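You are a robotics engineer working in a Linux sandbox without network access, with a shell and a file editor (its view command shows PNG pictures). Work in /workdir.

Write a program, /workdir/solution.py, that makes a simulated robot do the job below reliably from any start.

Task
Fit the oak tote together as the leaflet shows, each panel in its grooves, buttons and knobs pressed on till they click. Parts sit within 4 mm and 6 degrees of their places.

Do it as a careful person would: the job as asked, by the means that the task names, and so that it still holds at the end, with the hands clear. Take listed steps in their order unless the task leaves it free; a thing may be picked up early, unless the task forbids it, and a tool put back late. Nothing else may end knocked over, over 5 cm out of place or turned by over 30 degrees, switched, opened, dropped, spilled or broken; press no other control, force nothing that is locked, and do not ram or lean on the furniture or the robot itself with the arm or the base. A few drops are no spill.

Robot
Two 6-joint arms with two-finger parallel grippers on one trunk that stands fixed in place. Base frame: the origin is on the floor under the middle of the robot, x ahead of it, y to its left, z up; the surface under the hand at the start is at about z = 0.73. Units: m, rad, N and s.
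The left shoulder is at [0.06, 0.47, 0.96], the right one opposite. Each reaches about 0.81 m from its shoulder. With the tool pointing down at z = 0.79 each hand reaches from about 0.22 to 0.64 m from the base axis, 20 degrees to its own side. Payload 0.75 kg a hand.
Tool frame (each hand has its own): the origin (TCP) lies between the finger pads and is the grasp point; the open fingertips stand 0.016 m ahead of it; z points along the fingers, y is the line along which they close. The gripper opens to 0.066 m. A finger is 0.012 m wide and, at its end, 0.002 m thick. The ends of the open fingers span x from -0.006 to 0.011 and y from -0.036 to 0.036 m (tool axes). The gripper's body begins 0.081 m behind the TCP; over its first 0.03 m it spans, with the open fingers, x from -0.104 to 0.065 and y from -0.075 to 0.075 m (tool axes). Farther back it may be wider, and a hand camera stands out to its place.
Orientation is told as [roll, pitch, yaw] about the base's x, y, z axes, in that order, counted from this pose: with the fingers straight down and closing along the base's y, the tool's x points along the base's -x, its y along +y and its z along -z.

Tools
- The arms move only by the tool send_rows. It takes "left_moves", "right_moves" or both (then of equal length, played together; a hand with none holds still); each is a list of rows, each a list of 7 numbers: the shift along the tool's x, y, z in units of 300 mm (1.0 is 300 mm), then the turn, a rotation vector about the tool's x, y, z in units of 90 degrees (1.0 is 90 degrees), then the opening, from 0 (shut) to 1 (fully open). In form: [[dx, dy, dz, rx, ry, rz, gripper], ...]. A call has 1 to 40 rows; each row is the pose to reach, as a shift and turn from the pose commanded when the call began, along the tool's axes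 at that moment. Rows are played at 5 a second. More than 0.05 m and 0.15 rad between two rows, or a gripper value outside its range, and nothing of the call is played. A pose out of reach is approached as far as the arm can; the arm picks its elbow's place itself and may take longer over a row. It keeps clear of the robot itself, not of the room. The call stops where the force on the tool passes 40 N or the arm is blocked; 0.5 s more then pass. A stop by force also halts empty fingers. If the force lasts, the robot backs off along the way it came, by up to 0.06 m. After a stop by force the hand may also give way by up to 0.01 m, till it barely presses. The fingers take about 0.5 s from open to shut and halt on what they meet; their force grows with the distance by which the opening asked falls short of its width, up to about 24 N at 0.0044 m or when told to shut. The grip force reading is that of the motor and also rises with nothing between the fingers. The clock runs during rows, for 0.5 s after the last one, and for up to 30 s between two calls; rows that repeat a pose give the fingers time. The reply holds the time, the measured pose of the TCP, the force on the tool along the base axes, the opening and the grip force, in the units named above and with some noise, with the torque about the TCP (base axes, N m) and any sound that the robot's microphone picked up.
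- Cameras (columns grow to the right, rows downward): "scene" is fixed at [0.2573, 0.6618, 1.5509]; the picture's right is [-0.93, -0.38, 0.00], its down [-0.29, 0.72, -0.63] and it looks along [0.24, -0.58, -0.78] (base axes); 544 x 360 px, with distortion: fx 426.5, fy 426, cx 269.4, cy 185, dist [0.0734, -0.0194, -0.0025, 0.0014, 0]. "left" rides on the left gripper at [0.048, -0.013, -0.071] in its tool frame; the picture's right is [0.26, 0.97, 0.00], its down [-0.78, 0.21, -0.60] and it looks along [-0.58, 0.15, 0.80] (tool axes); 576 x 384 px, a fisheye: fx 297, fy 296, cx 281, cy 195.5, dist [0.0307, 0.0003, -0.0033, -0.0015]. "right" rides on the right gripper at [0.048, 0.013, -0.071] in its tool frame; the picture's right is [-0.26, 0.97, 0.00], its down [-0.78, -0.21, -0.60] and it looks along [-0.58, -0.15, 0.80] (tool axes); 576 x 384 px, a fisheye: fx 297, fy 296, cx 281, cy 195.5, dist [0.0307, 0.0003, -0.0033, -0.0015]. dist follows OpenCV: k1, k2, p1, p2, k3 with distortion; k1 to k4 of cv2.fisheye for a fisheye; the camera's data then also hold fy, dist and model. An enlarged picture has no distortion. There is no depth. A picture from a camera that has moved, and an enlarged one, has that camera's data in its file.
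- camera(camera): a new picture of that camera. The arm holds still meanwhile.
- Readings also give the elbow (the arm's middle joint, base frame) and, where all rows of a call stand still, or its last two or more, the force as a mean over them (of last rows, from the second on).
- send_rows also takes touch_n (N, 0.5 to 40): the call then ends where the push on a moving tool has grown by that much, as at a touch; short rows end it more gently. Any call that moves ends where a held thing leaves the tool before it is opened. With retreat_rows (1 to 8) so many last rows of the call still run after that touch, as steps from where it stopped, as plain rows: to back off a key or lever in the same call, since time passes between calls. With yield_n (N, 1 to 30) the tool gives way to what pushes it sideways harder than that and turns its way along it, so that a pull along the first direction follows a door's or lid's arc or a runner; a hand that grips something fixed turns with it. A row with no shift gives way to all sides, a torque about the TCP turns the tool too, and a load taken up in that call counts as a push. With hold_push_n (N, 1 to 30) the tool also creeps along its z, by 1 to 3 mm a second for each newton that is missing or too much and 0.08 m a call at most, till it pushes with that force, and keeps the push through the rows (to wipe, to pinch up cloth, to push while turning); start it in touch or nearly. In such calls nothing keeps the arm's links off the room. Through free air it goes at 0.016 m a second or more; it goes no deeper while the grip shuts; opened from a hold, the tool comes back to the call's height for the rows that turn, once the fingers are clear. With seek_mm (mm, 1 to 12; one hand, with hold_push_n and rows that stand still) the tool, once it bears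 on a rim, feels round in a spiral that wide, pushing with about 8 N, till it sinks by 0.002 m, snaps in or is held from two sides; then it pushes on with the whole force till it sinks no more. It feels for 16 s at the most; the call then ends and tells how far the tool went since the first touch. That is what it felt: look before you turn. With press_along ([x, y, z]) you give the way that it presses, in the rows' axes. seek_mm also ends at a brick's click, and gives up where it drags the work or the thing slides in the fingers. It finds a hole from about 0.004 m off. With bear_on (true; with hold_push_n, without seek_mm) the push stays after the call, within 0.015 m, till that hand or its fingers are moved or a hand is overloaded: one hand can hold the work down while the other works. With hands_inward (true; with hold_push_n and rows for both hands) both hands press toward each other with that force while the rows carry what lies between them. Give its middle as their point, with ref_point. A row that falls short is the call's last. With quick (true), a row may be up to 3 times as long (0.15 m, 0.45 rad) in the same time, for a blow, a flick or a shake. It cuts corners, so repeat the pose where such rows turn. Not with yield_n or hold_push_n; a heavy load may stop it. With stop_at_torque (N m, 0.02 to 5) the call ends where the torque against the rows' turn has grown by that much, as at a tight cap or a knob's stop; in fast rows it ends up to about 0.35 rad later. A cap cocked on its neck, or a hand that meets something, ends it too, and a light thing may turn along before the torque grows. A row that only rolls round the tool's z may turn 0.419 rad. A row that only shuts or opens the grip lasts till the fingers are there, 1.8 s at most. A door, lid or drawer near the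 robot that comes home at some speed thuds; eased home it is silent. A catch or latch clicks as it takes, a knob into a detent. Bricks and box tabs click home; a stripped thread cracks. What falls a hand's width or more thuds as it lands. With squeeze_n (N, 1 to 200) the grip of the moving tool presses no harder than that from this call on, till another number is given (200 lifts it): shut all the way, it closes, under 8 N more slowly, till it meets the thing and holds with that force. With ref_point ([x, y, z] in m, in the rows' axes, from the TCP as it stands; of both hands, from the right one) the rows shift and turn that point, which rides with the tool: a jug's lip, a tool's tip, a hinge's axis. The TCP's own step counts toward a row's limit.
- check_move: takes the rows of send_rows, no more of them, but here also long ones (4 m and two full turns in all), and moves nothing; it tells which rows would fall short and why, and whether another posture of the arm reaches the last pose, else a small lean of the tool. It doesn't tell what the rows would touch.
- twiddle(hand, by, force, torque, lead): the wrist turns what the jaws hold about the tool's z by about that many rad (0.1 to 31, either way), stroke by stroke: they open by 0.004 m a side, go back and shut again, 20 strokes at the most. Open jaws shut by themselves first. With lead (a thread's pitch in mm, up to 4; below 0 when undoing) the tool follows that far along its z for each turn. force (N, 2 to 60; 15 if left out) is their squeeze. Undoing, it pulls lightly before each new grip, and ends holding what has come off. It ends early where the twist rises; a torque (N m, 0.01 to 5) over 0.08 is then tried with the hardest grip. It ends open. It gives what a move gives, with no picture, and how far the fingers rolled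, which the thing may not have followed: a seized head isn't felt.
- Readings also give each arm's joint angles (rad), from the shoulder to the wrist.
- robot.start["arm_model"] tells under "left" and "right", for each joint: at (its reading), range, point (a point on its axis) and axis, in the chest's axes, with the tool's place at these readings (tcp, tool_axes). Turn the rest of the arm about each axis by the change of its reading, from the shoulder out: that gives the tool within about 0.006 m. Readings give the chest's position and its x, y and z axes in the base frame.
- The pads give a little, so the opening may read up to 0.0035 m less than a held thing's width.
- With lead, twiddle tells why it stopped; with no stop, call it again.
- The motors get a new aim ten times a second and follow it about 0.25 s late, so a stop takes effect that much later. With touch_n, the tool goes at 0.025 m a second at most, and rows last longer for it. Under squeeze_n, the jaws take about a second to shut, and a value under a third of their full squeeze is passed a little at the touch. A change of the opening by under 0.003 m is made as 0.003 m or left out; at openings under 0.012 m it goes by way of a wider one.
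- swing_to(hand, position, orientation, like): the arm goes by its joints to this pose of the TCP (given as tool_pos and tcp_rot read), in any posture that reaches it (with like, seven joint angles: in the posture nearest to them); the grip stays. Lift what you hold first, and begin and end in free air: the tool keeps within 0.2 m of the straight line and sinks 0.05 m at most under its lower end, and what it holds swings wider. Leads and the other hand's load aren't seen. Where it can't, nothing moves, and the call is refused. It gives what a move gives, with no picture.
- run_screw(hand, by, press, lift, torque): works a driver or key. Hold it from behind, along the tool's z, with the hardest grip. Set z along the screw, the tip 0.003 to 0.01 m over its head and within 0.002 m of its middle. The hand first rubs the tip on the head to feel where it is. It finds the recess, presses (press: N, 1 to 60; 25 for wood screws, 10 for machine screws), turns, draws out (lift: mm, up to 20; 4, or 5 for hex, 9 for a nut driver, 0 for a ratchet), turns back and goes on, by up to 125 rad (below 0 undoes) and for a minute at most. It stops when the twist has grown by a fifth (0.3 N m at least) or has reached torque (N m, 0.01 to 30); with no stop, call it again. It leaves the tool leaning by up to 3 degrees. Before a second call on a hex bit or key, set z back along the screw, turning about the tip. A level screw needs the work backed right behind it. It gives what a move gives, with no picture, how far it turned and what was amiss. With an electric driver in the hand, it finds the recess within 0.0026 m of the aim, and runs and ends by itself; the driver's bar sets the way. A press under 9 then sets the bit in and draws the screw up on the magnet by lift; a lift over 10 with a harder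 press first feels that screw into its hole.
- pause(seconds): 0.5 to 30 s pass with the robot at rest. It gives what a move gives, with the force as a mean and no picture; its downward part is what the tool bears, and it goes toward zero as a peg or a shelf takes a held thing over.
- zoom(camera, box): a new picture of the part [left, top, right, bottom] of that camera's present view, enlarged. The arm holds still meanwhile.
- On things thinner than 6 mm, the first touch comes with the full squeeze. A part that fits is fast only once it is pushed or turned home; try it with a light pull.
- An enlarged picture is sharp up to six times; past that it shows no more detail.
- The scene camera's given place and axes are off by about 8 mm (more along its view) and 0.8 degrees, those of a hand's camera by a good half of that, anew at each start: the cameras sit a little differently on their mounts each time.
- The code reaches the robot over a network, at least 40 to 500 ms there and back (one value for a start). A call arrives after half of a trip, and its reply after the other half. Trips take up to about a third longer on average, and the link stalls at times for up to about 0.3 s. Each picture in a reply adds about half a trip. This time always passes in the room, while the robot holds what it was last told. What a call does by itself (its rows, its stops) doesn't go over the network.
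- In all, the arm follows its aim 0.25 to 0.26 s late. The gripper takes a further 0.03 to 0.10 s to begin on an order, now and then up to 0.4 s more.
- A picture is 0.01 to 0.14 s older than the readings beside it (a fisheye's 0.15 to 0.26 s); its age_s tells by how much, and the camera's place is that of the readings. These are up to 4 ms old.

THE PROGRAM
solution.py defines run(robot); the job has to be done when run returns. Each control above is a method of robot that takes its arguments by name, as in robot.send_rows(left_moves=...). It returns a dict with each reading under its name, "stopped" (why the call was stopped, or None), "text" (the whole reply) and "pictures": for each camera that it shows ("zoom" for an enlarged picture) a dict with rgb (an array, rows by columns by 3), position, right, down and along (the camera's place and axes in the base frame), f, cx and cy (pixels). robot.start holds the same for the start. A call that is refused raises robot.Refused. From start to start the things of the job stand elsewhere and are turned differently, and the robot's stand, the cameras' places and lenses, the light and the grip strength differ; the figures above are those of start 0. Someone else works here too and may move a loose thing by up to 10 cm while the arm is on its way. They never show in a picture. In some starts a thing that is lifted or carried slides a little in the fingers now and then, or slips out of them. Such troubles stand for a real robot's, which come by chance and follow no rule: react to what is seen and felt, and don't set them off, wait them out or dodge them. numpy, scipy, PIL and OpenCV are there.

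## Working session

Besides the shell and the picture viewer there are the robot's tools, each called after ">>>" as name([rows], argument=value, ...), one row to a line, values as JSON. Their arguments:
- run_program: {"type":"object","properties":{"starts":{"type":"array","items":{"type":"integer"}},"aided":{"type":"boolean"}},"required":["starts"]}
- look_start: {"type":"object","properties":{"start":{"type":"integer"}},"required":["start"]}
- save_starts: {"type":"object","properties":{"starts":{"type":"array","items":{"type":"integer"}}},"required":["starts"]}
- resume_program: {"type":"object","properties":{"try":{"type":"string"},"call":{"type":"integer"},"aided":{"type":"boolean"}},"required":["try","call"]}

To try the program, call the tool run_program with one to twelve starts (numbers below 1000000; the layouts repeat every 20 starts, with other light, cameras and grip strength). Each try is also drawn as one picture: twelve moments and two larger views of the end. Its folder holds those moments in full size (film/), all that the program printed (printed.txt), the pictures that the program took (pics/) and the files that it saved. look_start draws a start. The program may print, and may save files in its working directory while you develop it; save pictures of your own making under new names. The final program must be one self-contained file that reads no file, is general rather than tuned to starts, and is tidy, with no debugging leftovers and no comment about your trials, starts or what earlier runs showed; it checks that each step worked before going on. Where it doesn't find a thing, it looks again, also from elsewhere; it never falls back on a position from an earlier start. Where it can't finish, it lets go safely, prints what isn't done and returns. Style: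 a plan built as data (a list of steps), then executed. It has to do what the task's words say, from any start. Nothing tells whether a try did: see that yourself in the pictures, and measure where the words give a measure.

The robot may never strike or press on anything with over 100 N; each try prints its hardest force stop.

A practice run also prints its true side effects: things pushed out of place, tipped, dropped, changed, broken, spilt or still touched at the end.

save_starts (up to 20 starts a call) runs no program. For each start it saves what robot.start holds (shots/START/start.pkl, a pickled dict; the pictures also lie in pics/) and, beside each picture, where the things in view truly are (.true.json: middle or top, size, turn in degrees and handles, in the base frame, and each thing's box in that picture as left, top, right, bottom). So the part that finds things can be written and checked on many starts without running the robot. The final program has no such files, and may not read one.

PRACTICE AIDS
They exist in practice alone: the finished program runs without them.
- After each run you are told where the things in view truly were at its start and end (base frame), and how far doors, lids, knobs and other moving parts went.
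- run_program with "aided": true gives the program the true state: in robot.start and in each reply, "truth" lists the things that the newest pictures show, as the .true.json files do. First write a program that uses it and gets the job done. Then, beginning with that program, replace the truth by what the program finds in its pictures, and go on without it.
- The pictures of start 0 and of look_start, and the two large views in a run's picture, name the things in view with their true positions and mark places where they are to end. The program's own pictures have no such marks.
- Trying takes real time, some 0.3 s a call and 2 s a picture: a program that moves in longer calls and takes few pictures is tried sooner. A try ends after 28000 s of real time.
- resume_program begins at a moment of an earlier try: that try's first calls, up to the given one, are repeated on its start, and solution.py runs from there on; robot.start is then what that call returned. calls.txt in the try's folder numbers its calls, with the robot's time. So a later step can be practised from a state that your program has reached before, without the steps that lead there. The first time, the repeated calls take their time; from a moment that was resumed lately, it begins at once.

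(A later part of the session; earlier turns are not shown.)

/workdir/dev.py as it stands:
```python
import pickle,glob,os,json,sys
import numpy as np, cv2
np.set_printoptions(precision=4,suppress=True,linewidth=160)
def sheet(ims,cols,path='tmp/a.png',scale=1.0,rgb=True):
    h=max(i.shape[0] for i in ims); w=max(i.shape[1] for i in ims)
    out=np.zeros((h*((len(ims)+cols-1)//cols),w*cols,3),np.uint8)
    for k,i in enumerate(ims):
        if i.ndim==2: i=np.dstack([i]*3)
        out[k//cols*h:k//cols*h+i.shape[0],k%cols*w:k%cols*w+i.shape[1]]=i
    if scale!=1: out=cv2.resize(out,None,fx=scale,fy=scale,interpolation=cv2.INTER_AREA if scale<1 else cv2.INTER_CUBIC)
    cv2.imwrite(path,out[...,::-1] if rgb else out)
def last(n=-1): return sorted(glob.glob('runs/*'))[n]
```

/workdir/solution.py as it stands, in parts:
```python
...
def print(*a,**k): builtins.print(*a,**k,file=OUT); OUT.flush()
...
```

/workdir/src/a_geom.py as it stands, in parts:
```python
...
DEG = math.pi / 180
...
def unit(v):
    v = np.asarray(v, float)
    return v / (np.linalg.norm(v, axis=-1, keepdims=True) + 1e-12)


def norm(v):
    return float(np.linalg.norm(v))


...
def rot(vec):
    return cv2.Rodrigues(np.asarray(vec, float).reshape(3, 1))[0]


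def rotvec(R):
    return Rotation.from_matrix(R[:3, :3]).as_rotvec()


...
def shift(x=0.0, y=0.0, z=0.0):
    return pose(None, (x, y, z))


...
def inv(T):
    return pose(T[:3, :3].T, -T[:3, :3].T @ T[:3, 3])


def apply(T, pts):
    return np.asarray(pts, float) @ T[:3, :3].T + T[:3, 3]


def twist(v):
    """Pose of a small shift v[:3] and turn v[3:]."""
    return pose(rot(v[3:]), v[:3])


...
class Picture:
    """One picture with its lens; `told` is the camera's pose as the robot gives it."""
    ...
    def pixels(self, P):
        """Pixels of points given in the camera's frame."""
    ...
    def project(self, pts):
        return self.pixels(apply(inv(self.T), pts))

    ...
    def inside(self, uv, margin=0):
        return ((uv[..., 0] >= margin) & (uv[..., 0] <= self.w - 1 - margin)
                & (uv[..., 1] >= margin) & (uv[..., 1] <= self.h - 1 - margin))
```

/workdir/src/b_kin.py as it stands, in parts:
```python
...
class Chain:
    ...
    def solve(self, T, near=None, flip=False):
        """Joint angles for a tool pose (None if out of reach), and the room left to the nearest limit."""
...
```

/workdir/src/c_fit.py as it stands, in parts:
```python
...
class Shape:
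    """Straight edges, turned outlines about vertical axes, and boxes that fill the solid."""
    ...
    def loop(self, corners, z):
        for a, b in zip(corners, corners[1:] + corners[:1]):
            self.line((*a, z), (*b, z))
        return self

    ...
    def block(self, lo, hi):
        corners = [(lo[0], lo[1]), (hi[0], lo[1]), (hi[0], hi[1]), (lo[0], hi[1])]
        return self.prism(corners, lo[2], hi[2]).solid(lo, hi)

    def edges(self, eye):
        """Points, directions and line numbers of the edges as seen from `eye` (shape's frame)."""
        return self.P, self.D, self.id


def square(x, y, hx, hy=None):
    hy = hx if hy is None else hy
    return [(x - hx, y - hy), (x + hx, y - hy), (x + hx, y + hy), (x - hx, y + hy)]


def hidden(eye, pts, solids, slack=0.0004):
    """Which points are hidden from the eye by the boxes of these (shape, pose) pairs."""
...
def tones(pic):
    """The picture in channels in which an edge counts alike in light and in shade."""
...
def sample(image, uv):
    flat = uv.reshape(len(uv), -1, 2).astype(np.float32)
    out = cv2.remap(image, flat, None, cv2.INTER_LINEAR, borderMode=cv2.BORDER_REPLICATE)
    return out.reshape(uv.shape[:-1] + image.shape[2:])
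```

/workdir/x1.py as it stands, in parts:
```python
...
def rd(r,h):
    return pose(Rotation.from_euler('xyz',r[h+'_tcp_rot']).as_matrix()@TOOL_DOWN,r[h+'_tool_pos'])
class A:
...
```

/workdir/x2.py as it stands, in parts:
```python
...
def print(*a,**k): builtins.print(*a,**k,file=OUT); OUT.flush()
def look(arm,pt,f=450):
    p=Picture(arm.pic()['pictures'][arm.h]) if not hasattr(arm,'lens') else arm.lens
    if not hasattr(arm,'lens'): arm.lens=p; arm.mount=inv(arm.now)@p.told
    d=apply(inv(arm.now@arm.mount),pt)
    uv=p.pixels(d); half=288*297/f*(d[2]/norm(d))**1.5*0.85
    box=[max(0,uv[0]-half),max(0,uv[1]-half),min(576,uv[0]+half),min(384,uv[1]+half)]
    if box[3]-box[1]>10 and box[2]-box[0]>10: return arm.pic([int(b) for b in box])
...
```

```bash
cd /workdir
cat >> src/c_fit.py <<'EOF'


class Fit:
    """Result of a fit: the motion found, its information matrix and how well the edges agreed."""
    motion, pivot, info, score, count, support = np.eye(4), np.zeros(3), np.zeros((6, 6)), 0.0, 0, 0.0


def edge_points(pic, movers, solids, limit):
    """Visible edge points of the movers: place, pixel, normal in the picture, line number."""
    eye = pic.T[:3, 3]
    parts = []
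    for k, (shape, T) in enumerate(movers):
        P, D, ids = shape.edges(apply(inv(T), eye))
        parts.append((apply(T, P), D @ T[:3, :3].T, ids + 1000 * k))
    P, D, ids = (np.concatenate(x) for x in zip(*parts))
    C = apply(inv(pic.T), P)
    uv = pic.pixels(C)
    step = pic.project(P + D * 1e-4) - uv
    size = np.linalg.norm(step, axis=1) * np.linalg.norm(C, axis=1) / pic.f[0] / 1e-4
    ok = (C[:, 2] > 0.015) & pic.inside(uv, 5) & (size > 0.2)
    if hasattr(pic, "blind"):
        ok[ok] = ~pic.blind[uv[ok, 1].astype(int), uv[ok, 0].astype(int)]
    keep = np.flatnonzero(ok)
    keep = keep[~hidden(eye, P[keep], list(movers) + list(solids))]
    cells = np.floor(uv[keep] / 3).astype(int) @ [1, 1000] + ids[keep] * 1000000
    keep = keep[np.sort(np.unique(cells, return_index=True)[1])]
    if len(keep) > limit:
        keep = keep[np.linspace(0, len(keep) - 1, limit).astype(int)]
    tangent = unit(step[keep])
    return P[keep], uv[keep], np.column_stack([-tangent[:, 1], tangent[:, 0]]), ids[keep]


def edge_candidates(pic, uv, normal, reach, most=5):
    """For each point, the offsets along its normal at which an edge crosses, and their strengths."""
    across = np.arange(-reach - 2, reach + 3, dtype=float)
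    tangent = np.column_stack([normal[:, 1], -normal[:, 0]])
    grid = (uv[:, None, None] + normal[:, None, None] * across[None, :, None, None]
            + tangent[:, None, None] * np.array([-2.0, 0.0, 2.0])[None, None, :, None])
    strip = sample(tones(pic), grid)
    line = strip.mean(2)
    g = np.linalg.norm(line[:, 2:] - line[:, :-2], axis=-1) / 2
    sideways = np.linalg.norm(strip[:, 2:-2, 2] - strip[:, 2:-2, 0], axis=-1) / 4
    a, b, c = g[:, :-2], g[:, 1:-1], g[:, 2:]
    strength = b ** 2 / (b ** 2 + 0.02 ** 2) * b / (b + 0.02) * b ** 2 / (b ** 2 + 1.5 * sideways ** 2 + 1e-9)
    strength *= (b > a) & (b >= c)
    offset = across[2:-2] + np.clip(0.5 * (a - c) / np.minimum(a - 2 * b + c, -1e-9), -0.5, 0.5)
    best = np.argsort(-strength, axis=1)[:, :most]
    return np.take_along_axis(offset, best, 1), np.take_along_axis(strength, best, 1)


def measure(pics, movers, solids, pivot, cov, limit, least=3, widest=45):
    rows = []
    for pic in pics:
        P, uv, normal, ids = edge_points(pic, movers, solids, limit)
        if len(P) < 4:
            continue
        slope = np.stack([np.sum((pic.project(P + e * 1e-5) - uv) * normal, 1) for e in np.eye(3)], 1) / 1e-5
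        J = np.hstack([slope, np.cross(P - pivot, slope)])
        spread = np.sqrt(np.sum(J @ cov * J, 1))
        reach = int(np.clip(2.5 * np.percentile(spread, 90), least, widest))
        offset, strength = edge_candidates(pic, uv, normal, reach, 3 + reach // 6)
        pad = ((0, 0), (0, 10 - offset.shape[1]))
        rows.append((J, np.pad(offset, pad), np.pad(strength, pad), ids + 100000 * len(rows), P))
    if not rows:
        return None
    J, offset, strength, ids, P = (np.concatenate(x) for x in zip(*rows))
    used = strength.any(0)
    return J, offset[:, used], strength[:, used], ids, P


def climb(J, offset, strength, weight, starts, widths, pull):
    """Moves many guesses at once uphill on the edge agreement; `pull` is the prior's whitened mean."""
    x = starts.astype(np.float32)
    J, offset, strength = (v.astype(np.float32) for v in (J, offset, strength))
    JJ = (J[:, :, None] * J[:, None, :]).reshape(len(J), 36)
    for width in widths:
        r = offset[None] - (x @ J.T)[..., None]
        w = strength * np.exp(np.maximum(-0.5 / width ** 2 * r * r, -20))
        total = w.sum(2)
        k = weight / (total + 0.15) / width ** 2
        H = ((k * total) @ JJ).reshape(-1, 6, 6).astype(float) + np.eye(6)
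        x = (x + np.linalg.solve(H, ((k * (w * r).sum(2)) @ J - (x - pull))[..., None])[..., 0]).astype(np.float32)
    r = offset[None] - (x @ J.T)[..., None]
    agree = (strength * np.exp(np.maximum(-0.5 / widths[-1] ** 2 * r * r, -20))).max(2)
    return x, H, agree


def fit(pics, movers, solids, pivot, cov, guesses=60, limit=260):
    """Finds the rigid motion that lays the movers' edges on those in the pictures.

    `cov` is the covariance of that motion (shift, then turn about `pivot`, in base axes)."""
    out = Fit()
    out.pivot = pivot = np.array(pivot, float)
    values, vectors = np.linalg.eigh(cov)
    root = vectors * np.sqrt(np.maximum(values, 1e-14))
    rng = np.random.default_rng(0)
    total = np.zeros(6)
    for stage in range(3):
        now = shift(*pivot) @ twist(total) @ shift(*-pivot)
        data = measure(pics, [(s, now @ T) for s, T in movers], solids, pivot + total[:3],
                       cov * (1, 0.01, 0)[stage], limit * (1, 2, 2)[stage], (4, 5, 3)[stage])
        if data is None or not data[1].shape[1]:
            return out
        J, offset, strength, ids, _ = data
        _, index, counts = np.unique(ids, return_inverse=True, return_counts=True)
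        weight = (1 / np.sqrt(counts[index])).astype(np.float32)
        J = J @ root
        pull = np.linalg.solve(root, -total)
        if stage == 0:
            wide = float(np.clip(0.35 * np.median(np.linalg.norm(J, axis=1)), 1.5, 6))
            starts = rng.normal(size=(guesses, 6)) * np.linspace(0, 1.2, guesses)[:, None]
            x, H, agree = climb(J, offset, strength, weight, starts, np.geomspace(wide, 1.1, 9), pull)
        else:
            x, H, agree = climb(J, offset, strength, weight, np.zeros((1, 6)),
                                (1.5, 1.2, 1.0, 1.0) if stage == 1 else (1.0, 0.8, 0.8, 0.8), pull)
        best = int(np.argmax(agree @ weight - 0.25 * np.sum((x - pull) ** 2, 1)))
        step = root @ x[best]
        total = np.r_[total[:3] + step[:3], rotvec(rot(step[3:]) @ rot(total[3:]))]
    out.motion, out.twist = shift(*pivot) @ twist(total) @ shift(*-pivot), total
    unroot = np.linalg.inv(root)
    out.info = unroot.T @ (H[best] - np.eye(6)) @ unroot
    out.support = float(agree[best] @ weight)
    out.score, out.count = out.support / float(weight.sum()), len(J)
    out.surprise = norm(unroot @ total)
    return out


def spread(shifts, turns):
    """Covariance of a motion from its standard deviations in mm and degrees."""
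    return np.diag(np.r_[np.ones(3) * shifts * 1e-3, np.ones(3) * turns * DEG] ** 2)
EOF
cat >> dev.py <<'EOF'
def draw(pic,items,solids=(),scale=1,col=(0,255,0),im=None,g=None):
    if im is None: im=cv2.resize(pic.rgb,None,fx=scale,fy=scale,interpolation=cv2.INTER_CUBIC)
    if items:
        P,uv,n,ids=g['edge_points'](pic,items,solids,100000)
        for u in np.round((uv+.5)*scale-.5).astype(int):
            if 0<=u[1]<im.shape[0] and 0<=u[0]<im.shape[1]: im[u[1],u[0]]=col
    return im
EOF
cat > t2.py <<'EOF'
from dev import *
exec(open('src/a_geom.py').read()+open('src/b_kin.py').read()+open('src/c_fit.py').read()+open('x1.py').read())
base=Shape(0.003).block((-.0765,-.134,-.016),(.0765,.134,0))
for x in (-.0575,.0575):
    for y in(-.115,0,.115): 
        base.spacing=.0015; base.loop(square(x,y,.0075),0)
stand=Shape(.003).block((-.13,.195,-.016),(.065,.301,0.002))
TB=shift(.48,.01,.755)
LOG=pickle.load(open('runs/005_start0/log.pkl','rb'))
ims=[]
for i,l in enumerate(LOG):
    if l[0]=='pic':
        h=l[1]; pic=Picture(l[3]['pictures'][h]); tool=rd(LOG[i-1][3],h)
        t=time.time()
        f=fit([pic],[(base,TB)],[],tool[:3,3],spread(8,2.5),guesses=150)
        if f.count: print(h[0],np.round(f.twist[:3]*1000,1),np.round(f.twist[3:]/DEG,1),round(f.score,2),f.count,round(time.time()-t,2))
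        im=draw(pic,[(base,TB)],col=(255,0,0),g=globals())
        ims.append(draw(pic,[(base,f.motion@TB)],im=im,g=globals()))
        if len(ims)==12: break
sheet(ims,3)
EOF
python3 t2.py
```

```text
r [-5.6  6.9  5.3] [ 3.  -2.  -2.6] 0.5 334 0.06
r [-3.   2.3  7. ] [ 0.8  0.5 -3.4] 0.56 354 0.05
r [-3.1  4.1  5.5] [ 1.  -1.  -3.9] 0.51 302 0.06
r [0.  1.  3.1] [-1.4  0.9 -4.1] 0.53 220 0.04
r [0.2 3.5 7.3] [-0.  -0.9 -4.3] 0.46 268 0.05
r [-4.5  4.3  5.3] [ 1.5 -0.1 -3.1] 0.53 382 0.05
r [-2.3  6.4  5.7] [ 1.5 -3.  -3.4] 0.47 343 0.05
r [-5.2  0.4  1.8] [ 0.7 -2.3 -3.7] 0.49 315 0.05
r [-3.   2.1  4.5] [ 1.  -1.6 -3.9] 0.45 382 0.06
r [-2.4  4.4  6.6] [ 0.4 -2.4 -4.1] 0.47 389 0.05
r [1.6 3.  4.6] [-1.6  0.4 -4.3] 0.5 257 0.05
r [-3.5  2.7  4.4] [-0.5 -1.5 -4.6] 0.54 371 0.05
```

View /workdir/tmp/a.png

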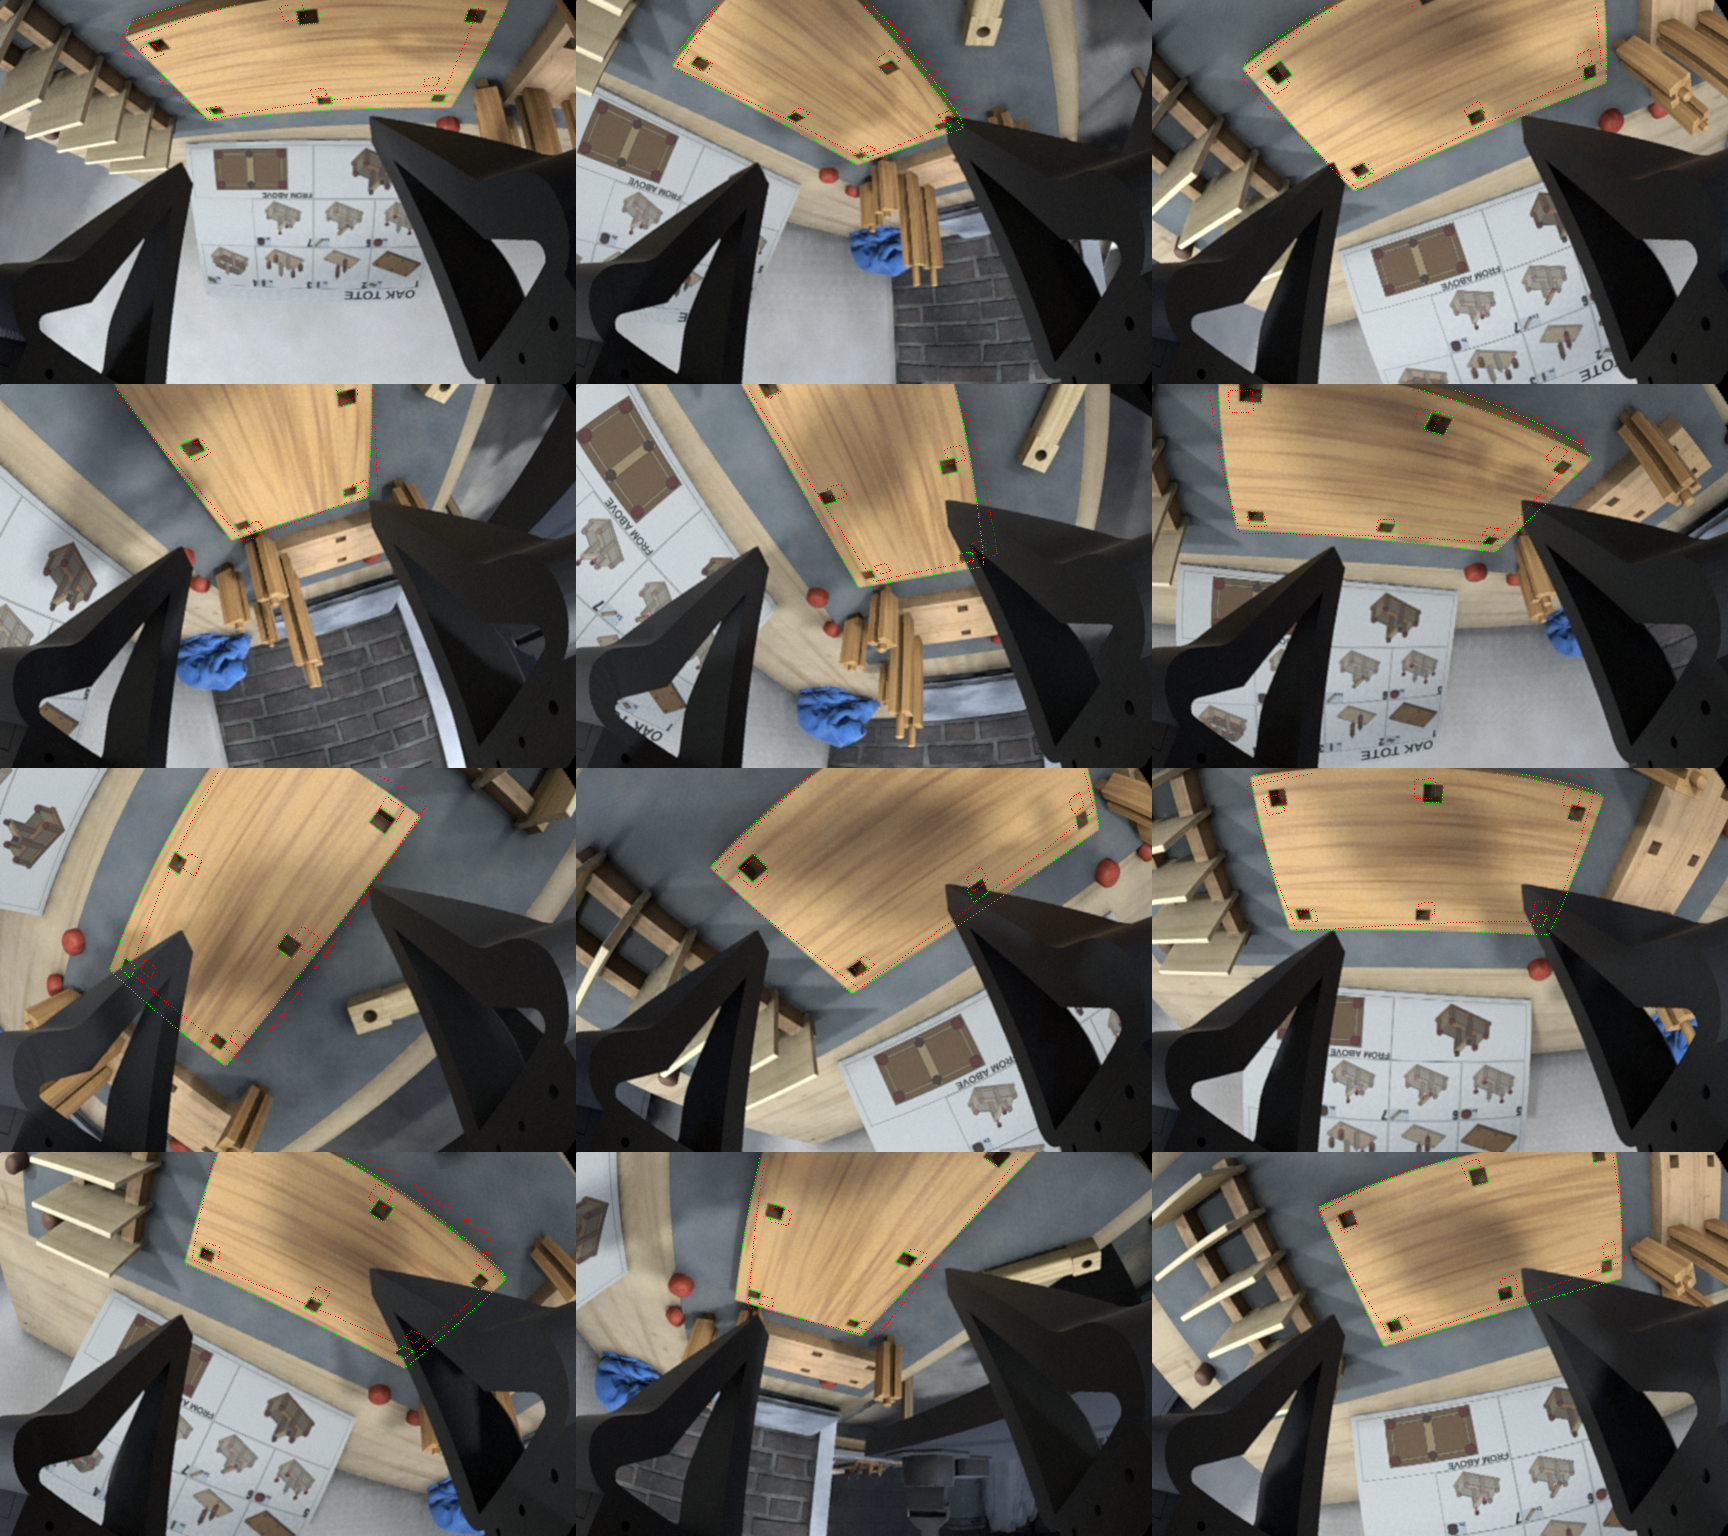

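```bash
cd /workdir; python3 - <<'EOF'
s=open('x2.py').read()
s=s[:s.index('def look(')]
s+='''
def zoomat(robot,name,lens,T,pt,size):
    d=apply(inv(T),pt); r=size/2/d[2]*norm(d)/d[2]
    c=d[:2]/d[2]
    uv=lens.pixels([[c[0]-r,c[1],1],[c[0]+r,c[1],1]])
    box=[max(0,uv[0,0]),max(0,uv[:,1].mean()-10),min(lens.w,uv[1,0]),min(lens.h,uv[:,1].mean()+10)]
    if name=='scene': box=[box[0],max(0,uv[:,1].mean()-(box[2]-box[0])/3.1),box[2],min(lens.h,uv[:,1].mean()+(box[2]-box[0])/3.1)]
    try:
        r=robot.zoom(camera=name,box=[int(round(b)) for b in box]); LOG.append(('pic',name,box,r)); print(name,box,r['pictures']['zoom']['f'])
    except robot.Refused as e: print('refused',box,e)
def run(robot):
    L,R=A(robot,'left'),A(robot,'right')
    LOG.append(('start',None,None,robot.start))
    lens={k:Picture(v) for k,v in robot.start['pictures'].items()}
    mount={a.h:inv(a.now)@lens[a.h].told for a in(L,R)}
    def z(a,pt,size): zoomat(robot,a.h,lens[a.h],a.now@mount[a.h],np.array(pt),size)
    def sz(pt,size): zoomat(robot,'scene',lens['scene'],lens['scene'].told,np.array(pt),size)
    def go(a,*p):
        assert a.ch.solve(P(*p))[1]>.05,(p,a.ch.solve(P(*p)))
        a.go(P(*p),hold=2); a.pic()
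    tr=robot.start['truth']
    go(L,.25,.5,1.05); go(R,.3,-.35,1.05)
    if abs(tr[0]['centre'][0]-.591)<.002:
        sz((.52,.26,.84),.3); sz((.591,.397,.79),.2); sz((.35,.3,.75),.2); sz((.45,-.23,.78),.3); sz((.6,-.35,.74),.2)
        go(L,.33,.16,.92); z(L,(.356,.16,.8),.12); z(L,(.356,.16,.83),.06)
        go(L,.31,.16,.87,0,20); z(L,(.356,.16,.79),.14)
        go(L,.34,.27,.90,-90,0); z(L,(.356,.16,.79),.14); z(L,(.35,.225,.757),.06)
        go(L,.36,.26,.86,0,0); z(L,(.379,.342,.748),.08); z(L,(.43,.26,.757),.14); z(L,(.52,.26,.83),.25)
        go(L,.42,.26,.90,0,35); z(L,(.52,.26,.83),.22); z(L,(.52,.26,.9),.12)
        go(L,.40,.26,1.0,0,10); go(L,.5,.26,1.0,0,0); z(L,(.52,.26,.9),.12)
        go(L,.45,.42,.98,-45,0); go(L,.47,.42,.86,-30,30); z(L,(.591,.397,.79),.14)
        go(L,.40,.42,.95,-90,20); go(L,.379,.42,.80,-90,35); z(L,(.379,.342,.748),.06)
        go(L,.379,.42,.98,-90,0); go(L,.3,.4,1.05,-45)
        go(R,.3,-.23,.92); z(R,(.38,-.23,.78),.2); z(R,(.335,-.2,.78),.08)
        go(R,.45,-.36,.92,90,10); z(R,(.45,-.23,.78),.3); z(R,(.45,-.26,.76),.12)
        go(R,.48,-.36,.88,0,0); z(R,(.6,-.36,.75),.15)
        go(R,.5,-.36,.81,0,25); z(R,(.6,-.36,.75),.1)
        go(R,.45,-.3,.95,0,0)
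        go(R,.29,-.04,.95,0,0); go(R,.29,-.04,.86,0,0); z(R,(.307,-.034,.75),.2); z(R,(.42,.01,.755),.06)
        go(R,.32,-.06,.86,140,0); z(R,(.307,-.034,.75),.2)
        go(R,.32,-.1,1.0,90,0)
    else:
        sz((.43,.36,.75),.25); sz((.415,.066,.75),.25)
        go(L,.42,.33,.98,0,0); go(L,.42,.36,.86,0,0); z(L,(.452,.329,.752),.14); z(L,(.415,.393,.748),.14)
        go(L,.41,.36,.86,-40,0); z(L,(.452,.329,.752),.14); z(L,(.415,.393,.748),.14)
        go(L,.42,.42,.83,-90,10); z(L,(.452,.329,.752),.14); z(L,(.415,.393,.748),.14)
        go(L,.4,.3,1.05,-90,0)
        go(R,.36,-.12,1.0,45,0)
    # fingers seen by the other hand
    go(L,.33,.25,1.08,-90,0)
    go(R,.36,-.12,1.08,90,0)
    go(L,.33,.17,1.06,-90,45)
    for p in [(.36,-.08,1.0,90,0),(.36,-.08,1.0,0,0),(.36,-.08,1.0,180,0)][:2]:
        go(R,*p); L.pic(); z(L,R.now[:3,3]-.05*R.now[:3,2],.25); sz(R.now[:3,3]-.07*R.now[:3,2],.35)
    R.grip=.3; go(R,.36,-.08,1.0,0,0); L.pic(); z(L,R.now[:3,3]-.05*R.now[:3,2],.25)
    pickle.dump(LOG,open('log.pkl','wb'))
'''
open('x2.py','w').write(s)
EOF
cat src/a_geom.py src/b_kin.py x1.py x2.py > solution.py
```

```text
(no output)
```

>>> run_program(starts=[0,12], aided=true)

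```text
start 0: the program ran to its end; ended at 128 s after 95 calls; force stops 0; side effects: none; picture: runs/006_start0/film.png
truly, at the start (base frame, m): corner post middle [0.591, 0.397, 0.787], turned -169.0 degrees; corner post middle [0.593, 0.229, 0.787], turned 108.0 degrees; corner post middle [0.356, 0.16, 0.787], turned -177.0 degrees; corner post middle [0.533, 0.177, 0.787], turned -68.0 degrees; tall post middle [0.52, 0.225, 0.835], turned -90.0 degrees; tall post middle [0.52, 0.291, 0.835], turned -90.0 degrees; ply panel middle [0.335, -0.23, 0.778], turned -90.0 degrees; ply panel middle [0.381, -0.23, 0.778], turned -90.0 degrees; ply panel middle [0.427, -0.23, 0.778], turned -90.0 degrees; ply panel middle [0.473, -0.23, 0.778], turned -90.0 degrees; ply panel middle [0.519, -0.23, 0.778], turned -90.0 degrees; ply panel middle [0.565, -0.23, 0.778], turned -90.0 degrees; carrying bar middle [0.307, -0.034, 0.749], turned 59.0 degrees; red button middle [0.274, 0.323, 0.746], turned -153.0 degrees; red button middle [0.631, 0.167, 0.748], turned -100.0 degrees; red button middle [0.379, 0.342, 0.748], turned -111.0 degrees
truly, at the end (base frame, m): corner post middle [0.591, 0.397, 0.787], turned -169.0 degrees; corner post middle [0.593, 0.229, 0.787], turned 108.0 degrees; corner post middle [0.356, 0.16, 0.787], turned -177.0 degrees; corner post middle [0.533, 0.177, 0.787], turned -68.0 degrees; tall post middle [0.52, 0.225, 0.835], turned -90.0 degrees; tall post middle [0.52, 0.291, 0.835], turned -90.0 degrees; ply panel middle [0.335, -0.23, 0.778], turned -90.0 degrees; ply panel middle [0.381, -0.23, 0.778], turned -90.0 degrees; ply panel middle [0.427, -0.23, 0.778], turned -90.0 degrees; ply panel middle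 [0.473, -0.23, 0.778], turned -90.0 degrees; ply panel middle [0.519, -0.23, 0.778], turned -90.0 degrees; ply panel middle [0.565, -0.23, 0.778], turned -90.0 degrees; carrying bar middle [0.307, -0.034, 0.749], turned 59.0 degrees; red button middle [0.274, 0.323, 0.746], turned -153.0 degrees; red button middle [0.631, 0.167, 0.748], turned -100.0 degrees; red button middle [0.379, 0.342, 0.748], turned -111.0 degrees

start 12: the program ran to its end; ended at 42 s after 44 calls; force stops 0; side effects: none; picture: runs/006_start12/film.png
truly, at the start (base frame, m): corner post middle [0.415, 0.393, 0.748], turned 11.0 degrees; corner post middle [0.452, 0.329, 0.752], turned 142.0 degrees; corner post middle [0.636, -0.028, 0.787], turned 1.0 degrees; corner post middle [0.638, 0.178, 0.787], turned 128.0 degrees; tall post middle [0.57, 0.175, 0.835], turned -90.0 degrees; tall post middle [0.57, 0.241, 0.835], turned -90.0 degrees; ply panel middle [0.385, -0.28, 0.778], turned -90.0 degrees; ply panel middle [0.431, -0.28, 0.778], turned -90.0 degrees; ply panel middle [0.477, -0.28, 0.778], turned -90.0 degrees; ply panel middle [0.523, -0.28, 0.778], turned -90.0 degrees; ply panel middle [0.569, -0.28, 0.778], turned -90.0 degrees; ply panel middle [0.615, -0.28, 0.778], turned -90.0 degrees; carrying bar middle [0.415, 0.066, 0.749], turned -82.0 degrees; red button middle [0.677, 0.238, 0.748], turned -3.0 degrees; red button middle [0.317, 0.063, 0.744], turned 27.0 degrees; red button middle [0.484, 0.28, 0.748], turned -4.0 degrees
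truly, at the end (base frame, m): corner post middle [0.415, 0.393, 0.748], turned 11.0 degrees; corner post middle [0.452, 0.329, 0.752], turned 142.0 degrees; corner post middle [0.636, -0.028, 0.787], turned 1.0 degrees; corner post middle [0.638, 0.178, 0.787], turned 128.0 degrees; tall post middle [0.57, 0.175, 0.835], turned -90.0 degrees; tall post middle [0.57, 0.241, 0.835], turned -90.0 degrees; ply panel middle [0.385, -0.28, 0.778], turned -90.0 degrees; ply panel middle [0.431, -0.28, 0.778], turned -90.0 degrees; ply panel middle [0.477, -0.28, 0.778], turned -90.0 degrees; ply panel middle [0.523, -0.28, 0.778], turned -90.0 degrees; ply panel middle [0.569, -0.28, 0.778], turned -90.0 degrees; ply panel middle [0.615, -0.28, 0.778], turned -90.0 degrees; carrying bar middle [0.415, 0.066, 0.749], turned -82.0 degrees; red button middle [0.677, 0.238, 0.748], turned -3.0 degrees; red button middle [0.317, 0.063, 0.744], turned 27.0 degrees; red button middle [0.484, 0.28, 0.748], turned -4.0 degrees
```

```bash
cd /workdir; cat > t1.py <<'EOF'
from dev import *
ims=[]
for run in ('006_start0','006_start12'):
    LOG=pickle.load(open(f'runs/{run}/log.pkl','rb'))
    for i,l in enumerate(LOG):
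        if l[0]=='pic' and l[2] is not None:
            im=l[3]['pictures']['zoom']['rgb'].copy()
            cv2.putText(im,f'{run[9:]}:{i}',(5,25),0,.9,(0,255,0),2); ims.append(im)
print(len(ims))
sheet(ims[:24],6,scale=.55); sheet(ims[24:],6,'tmp/b.png',scale=.55)
EOF
python3 t1.py
```

```text
45
```

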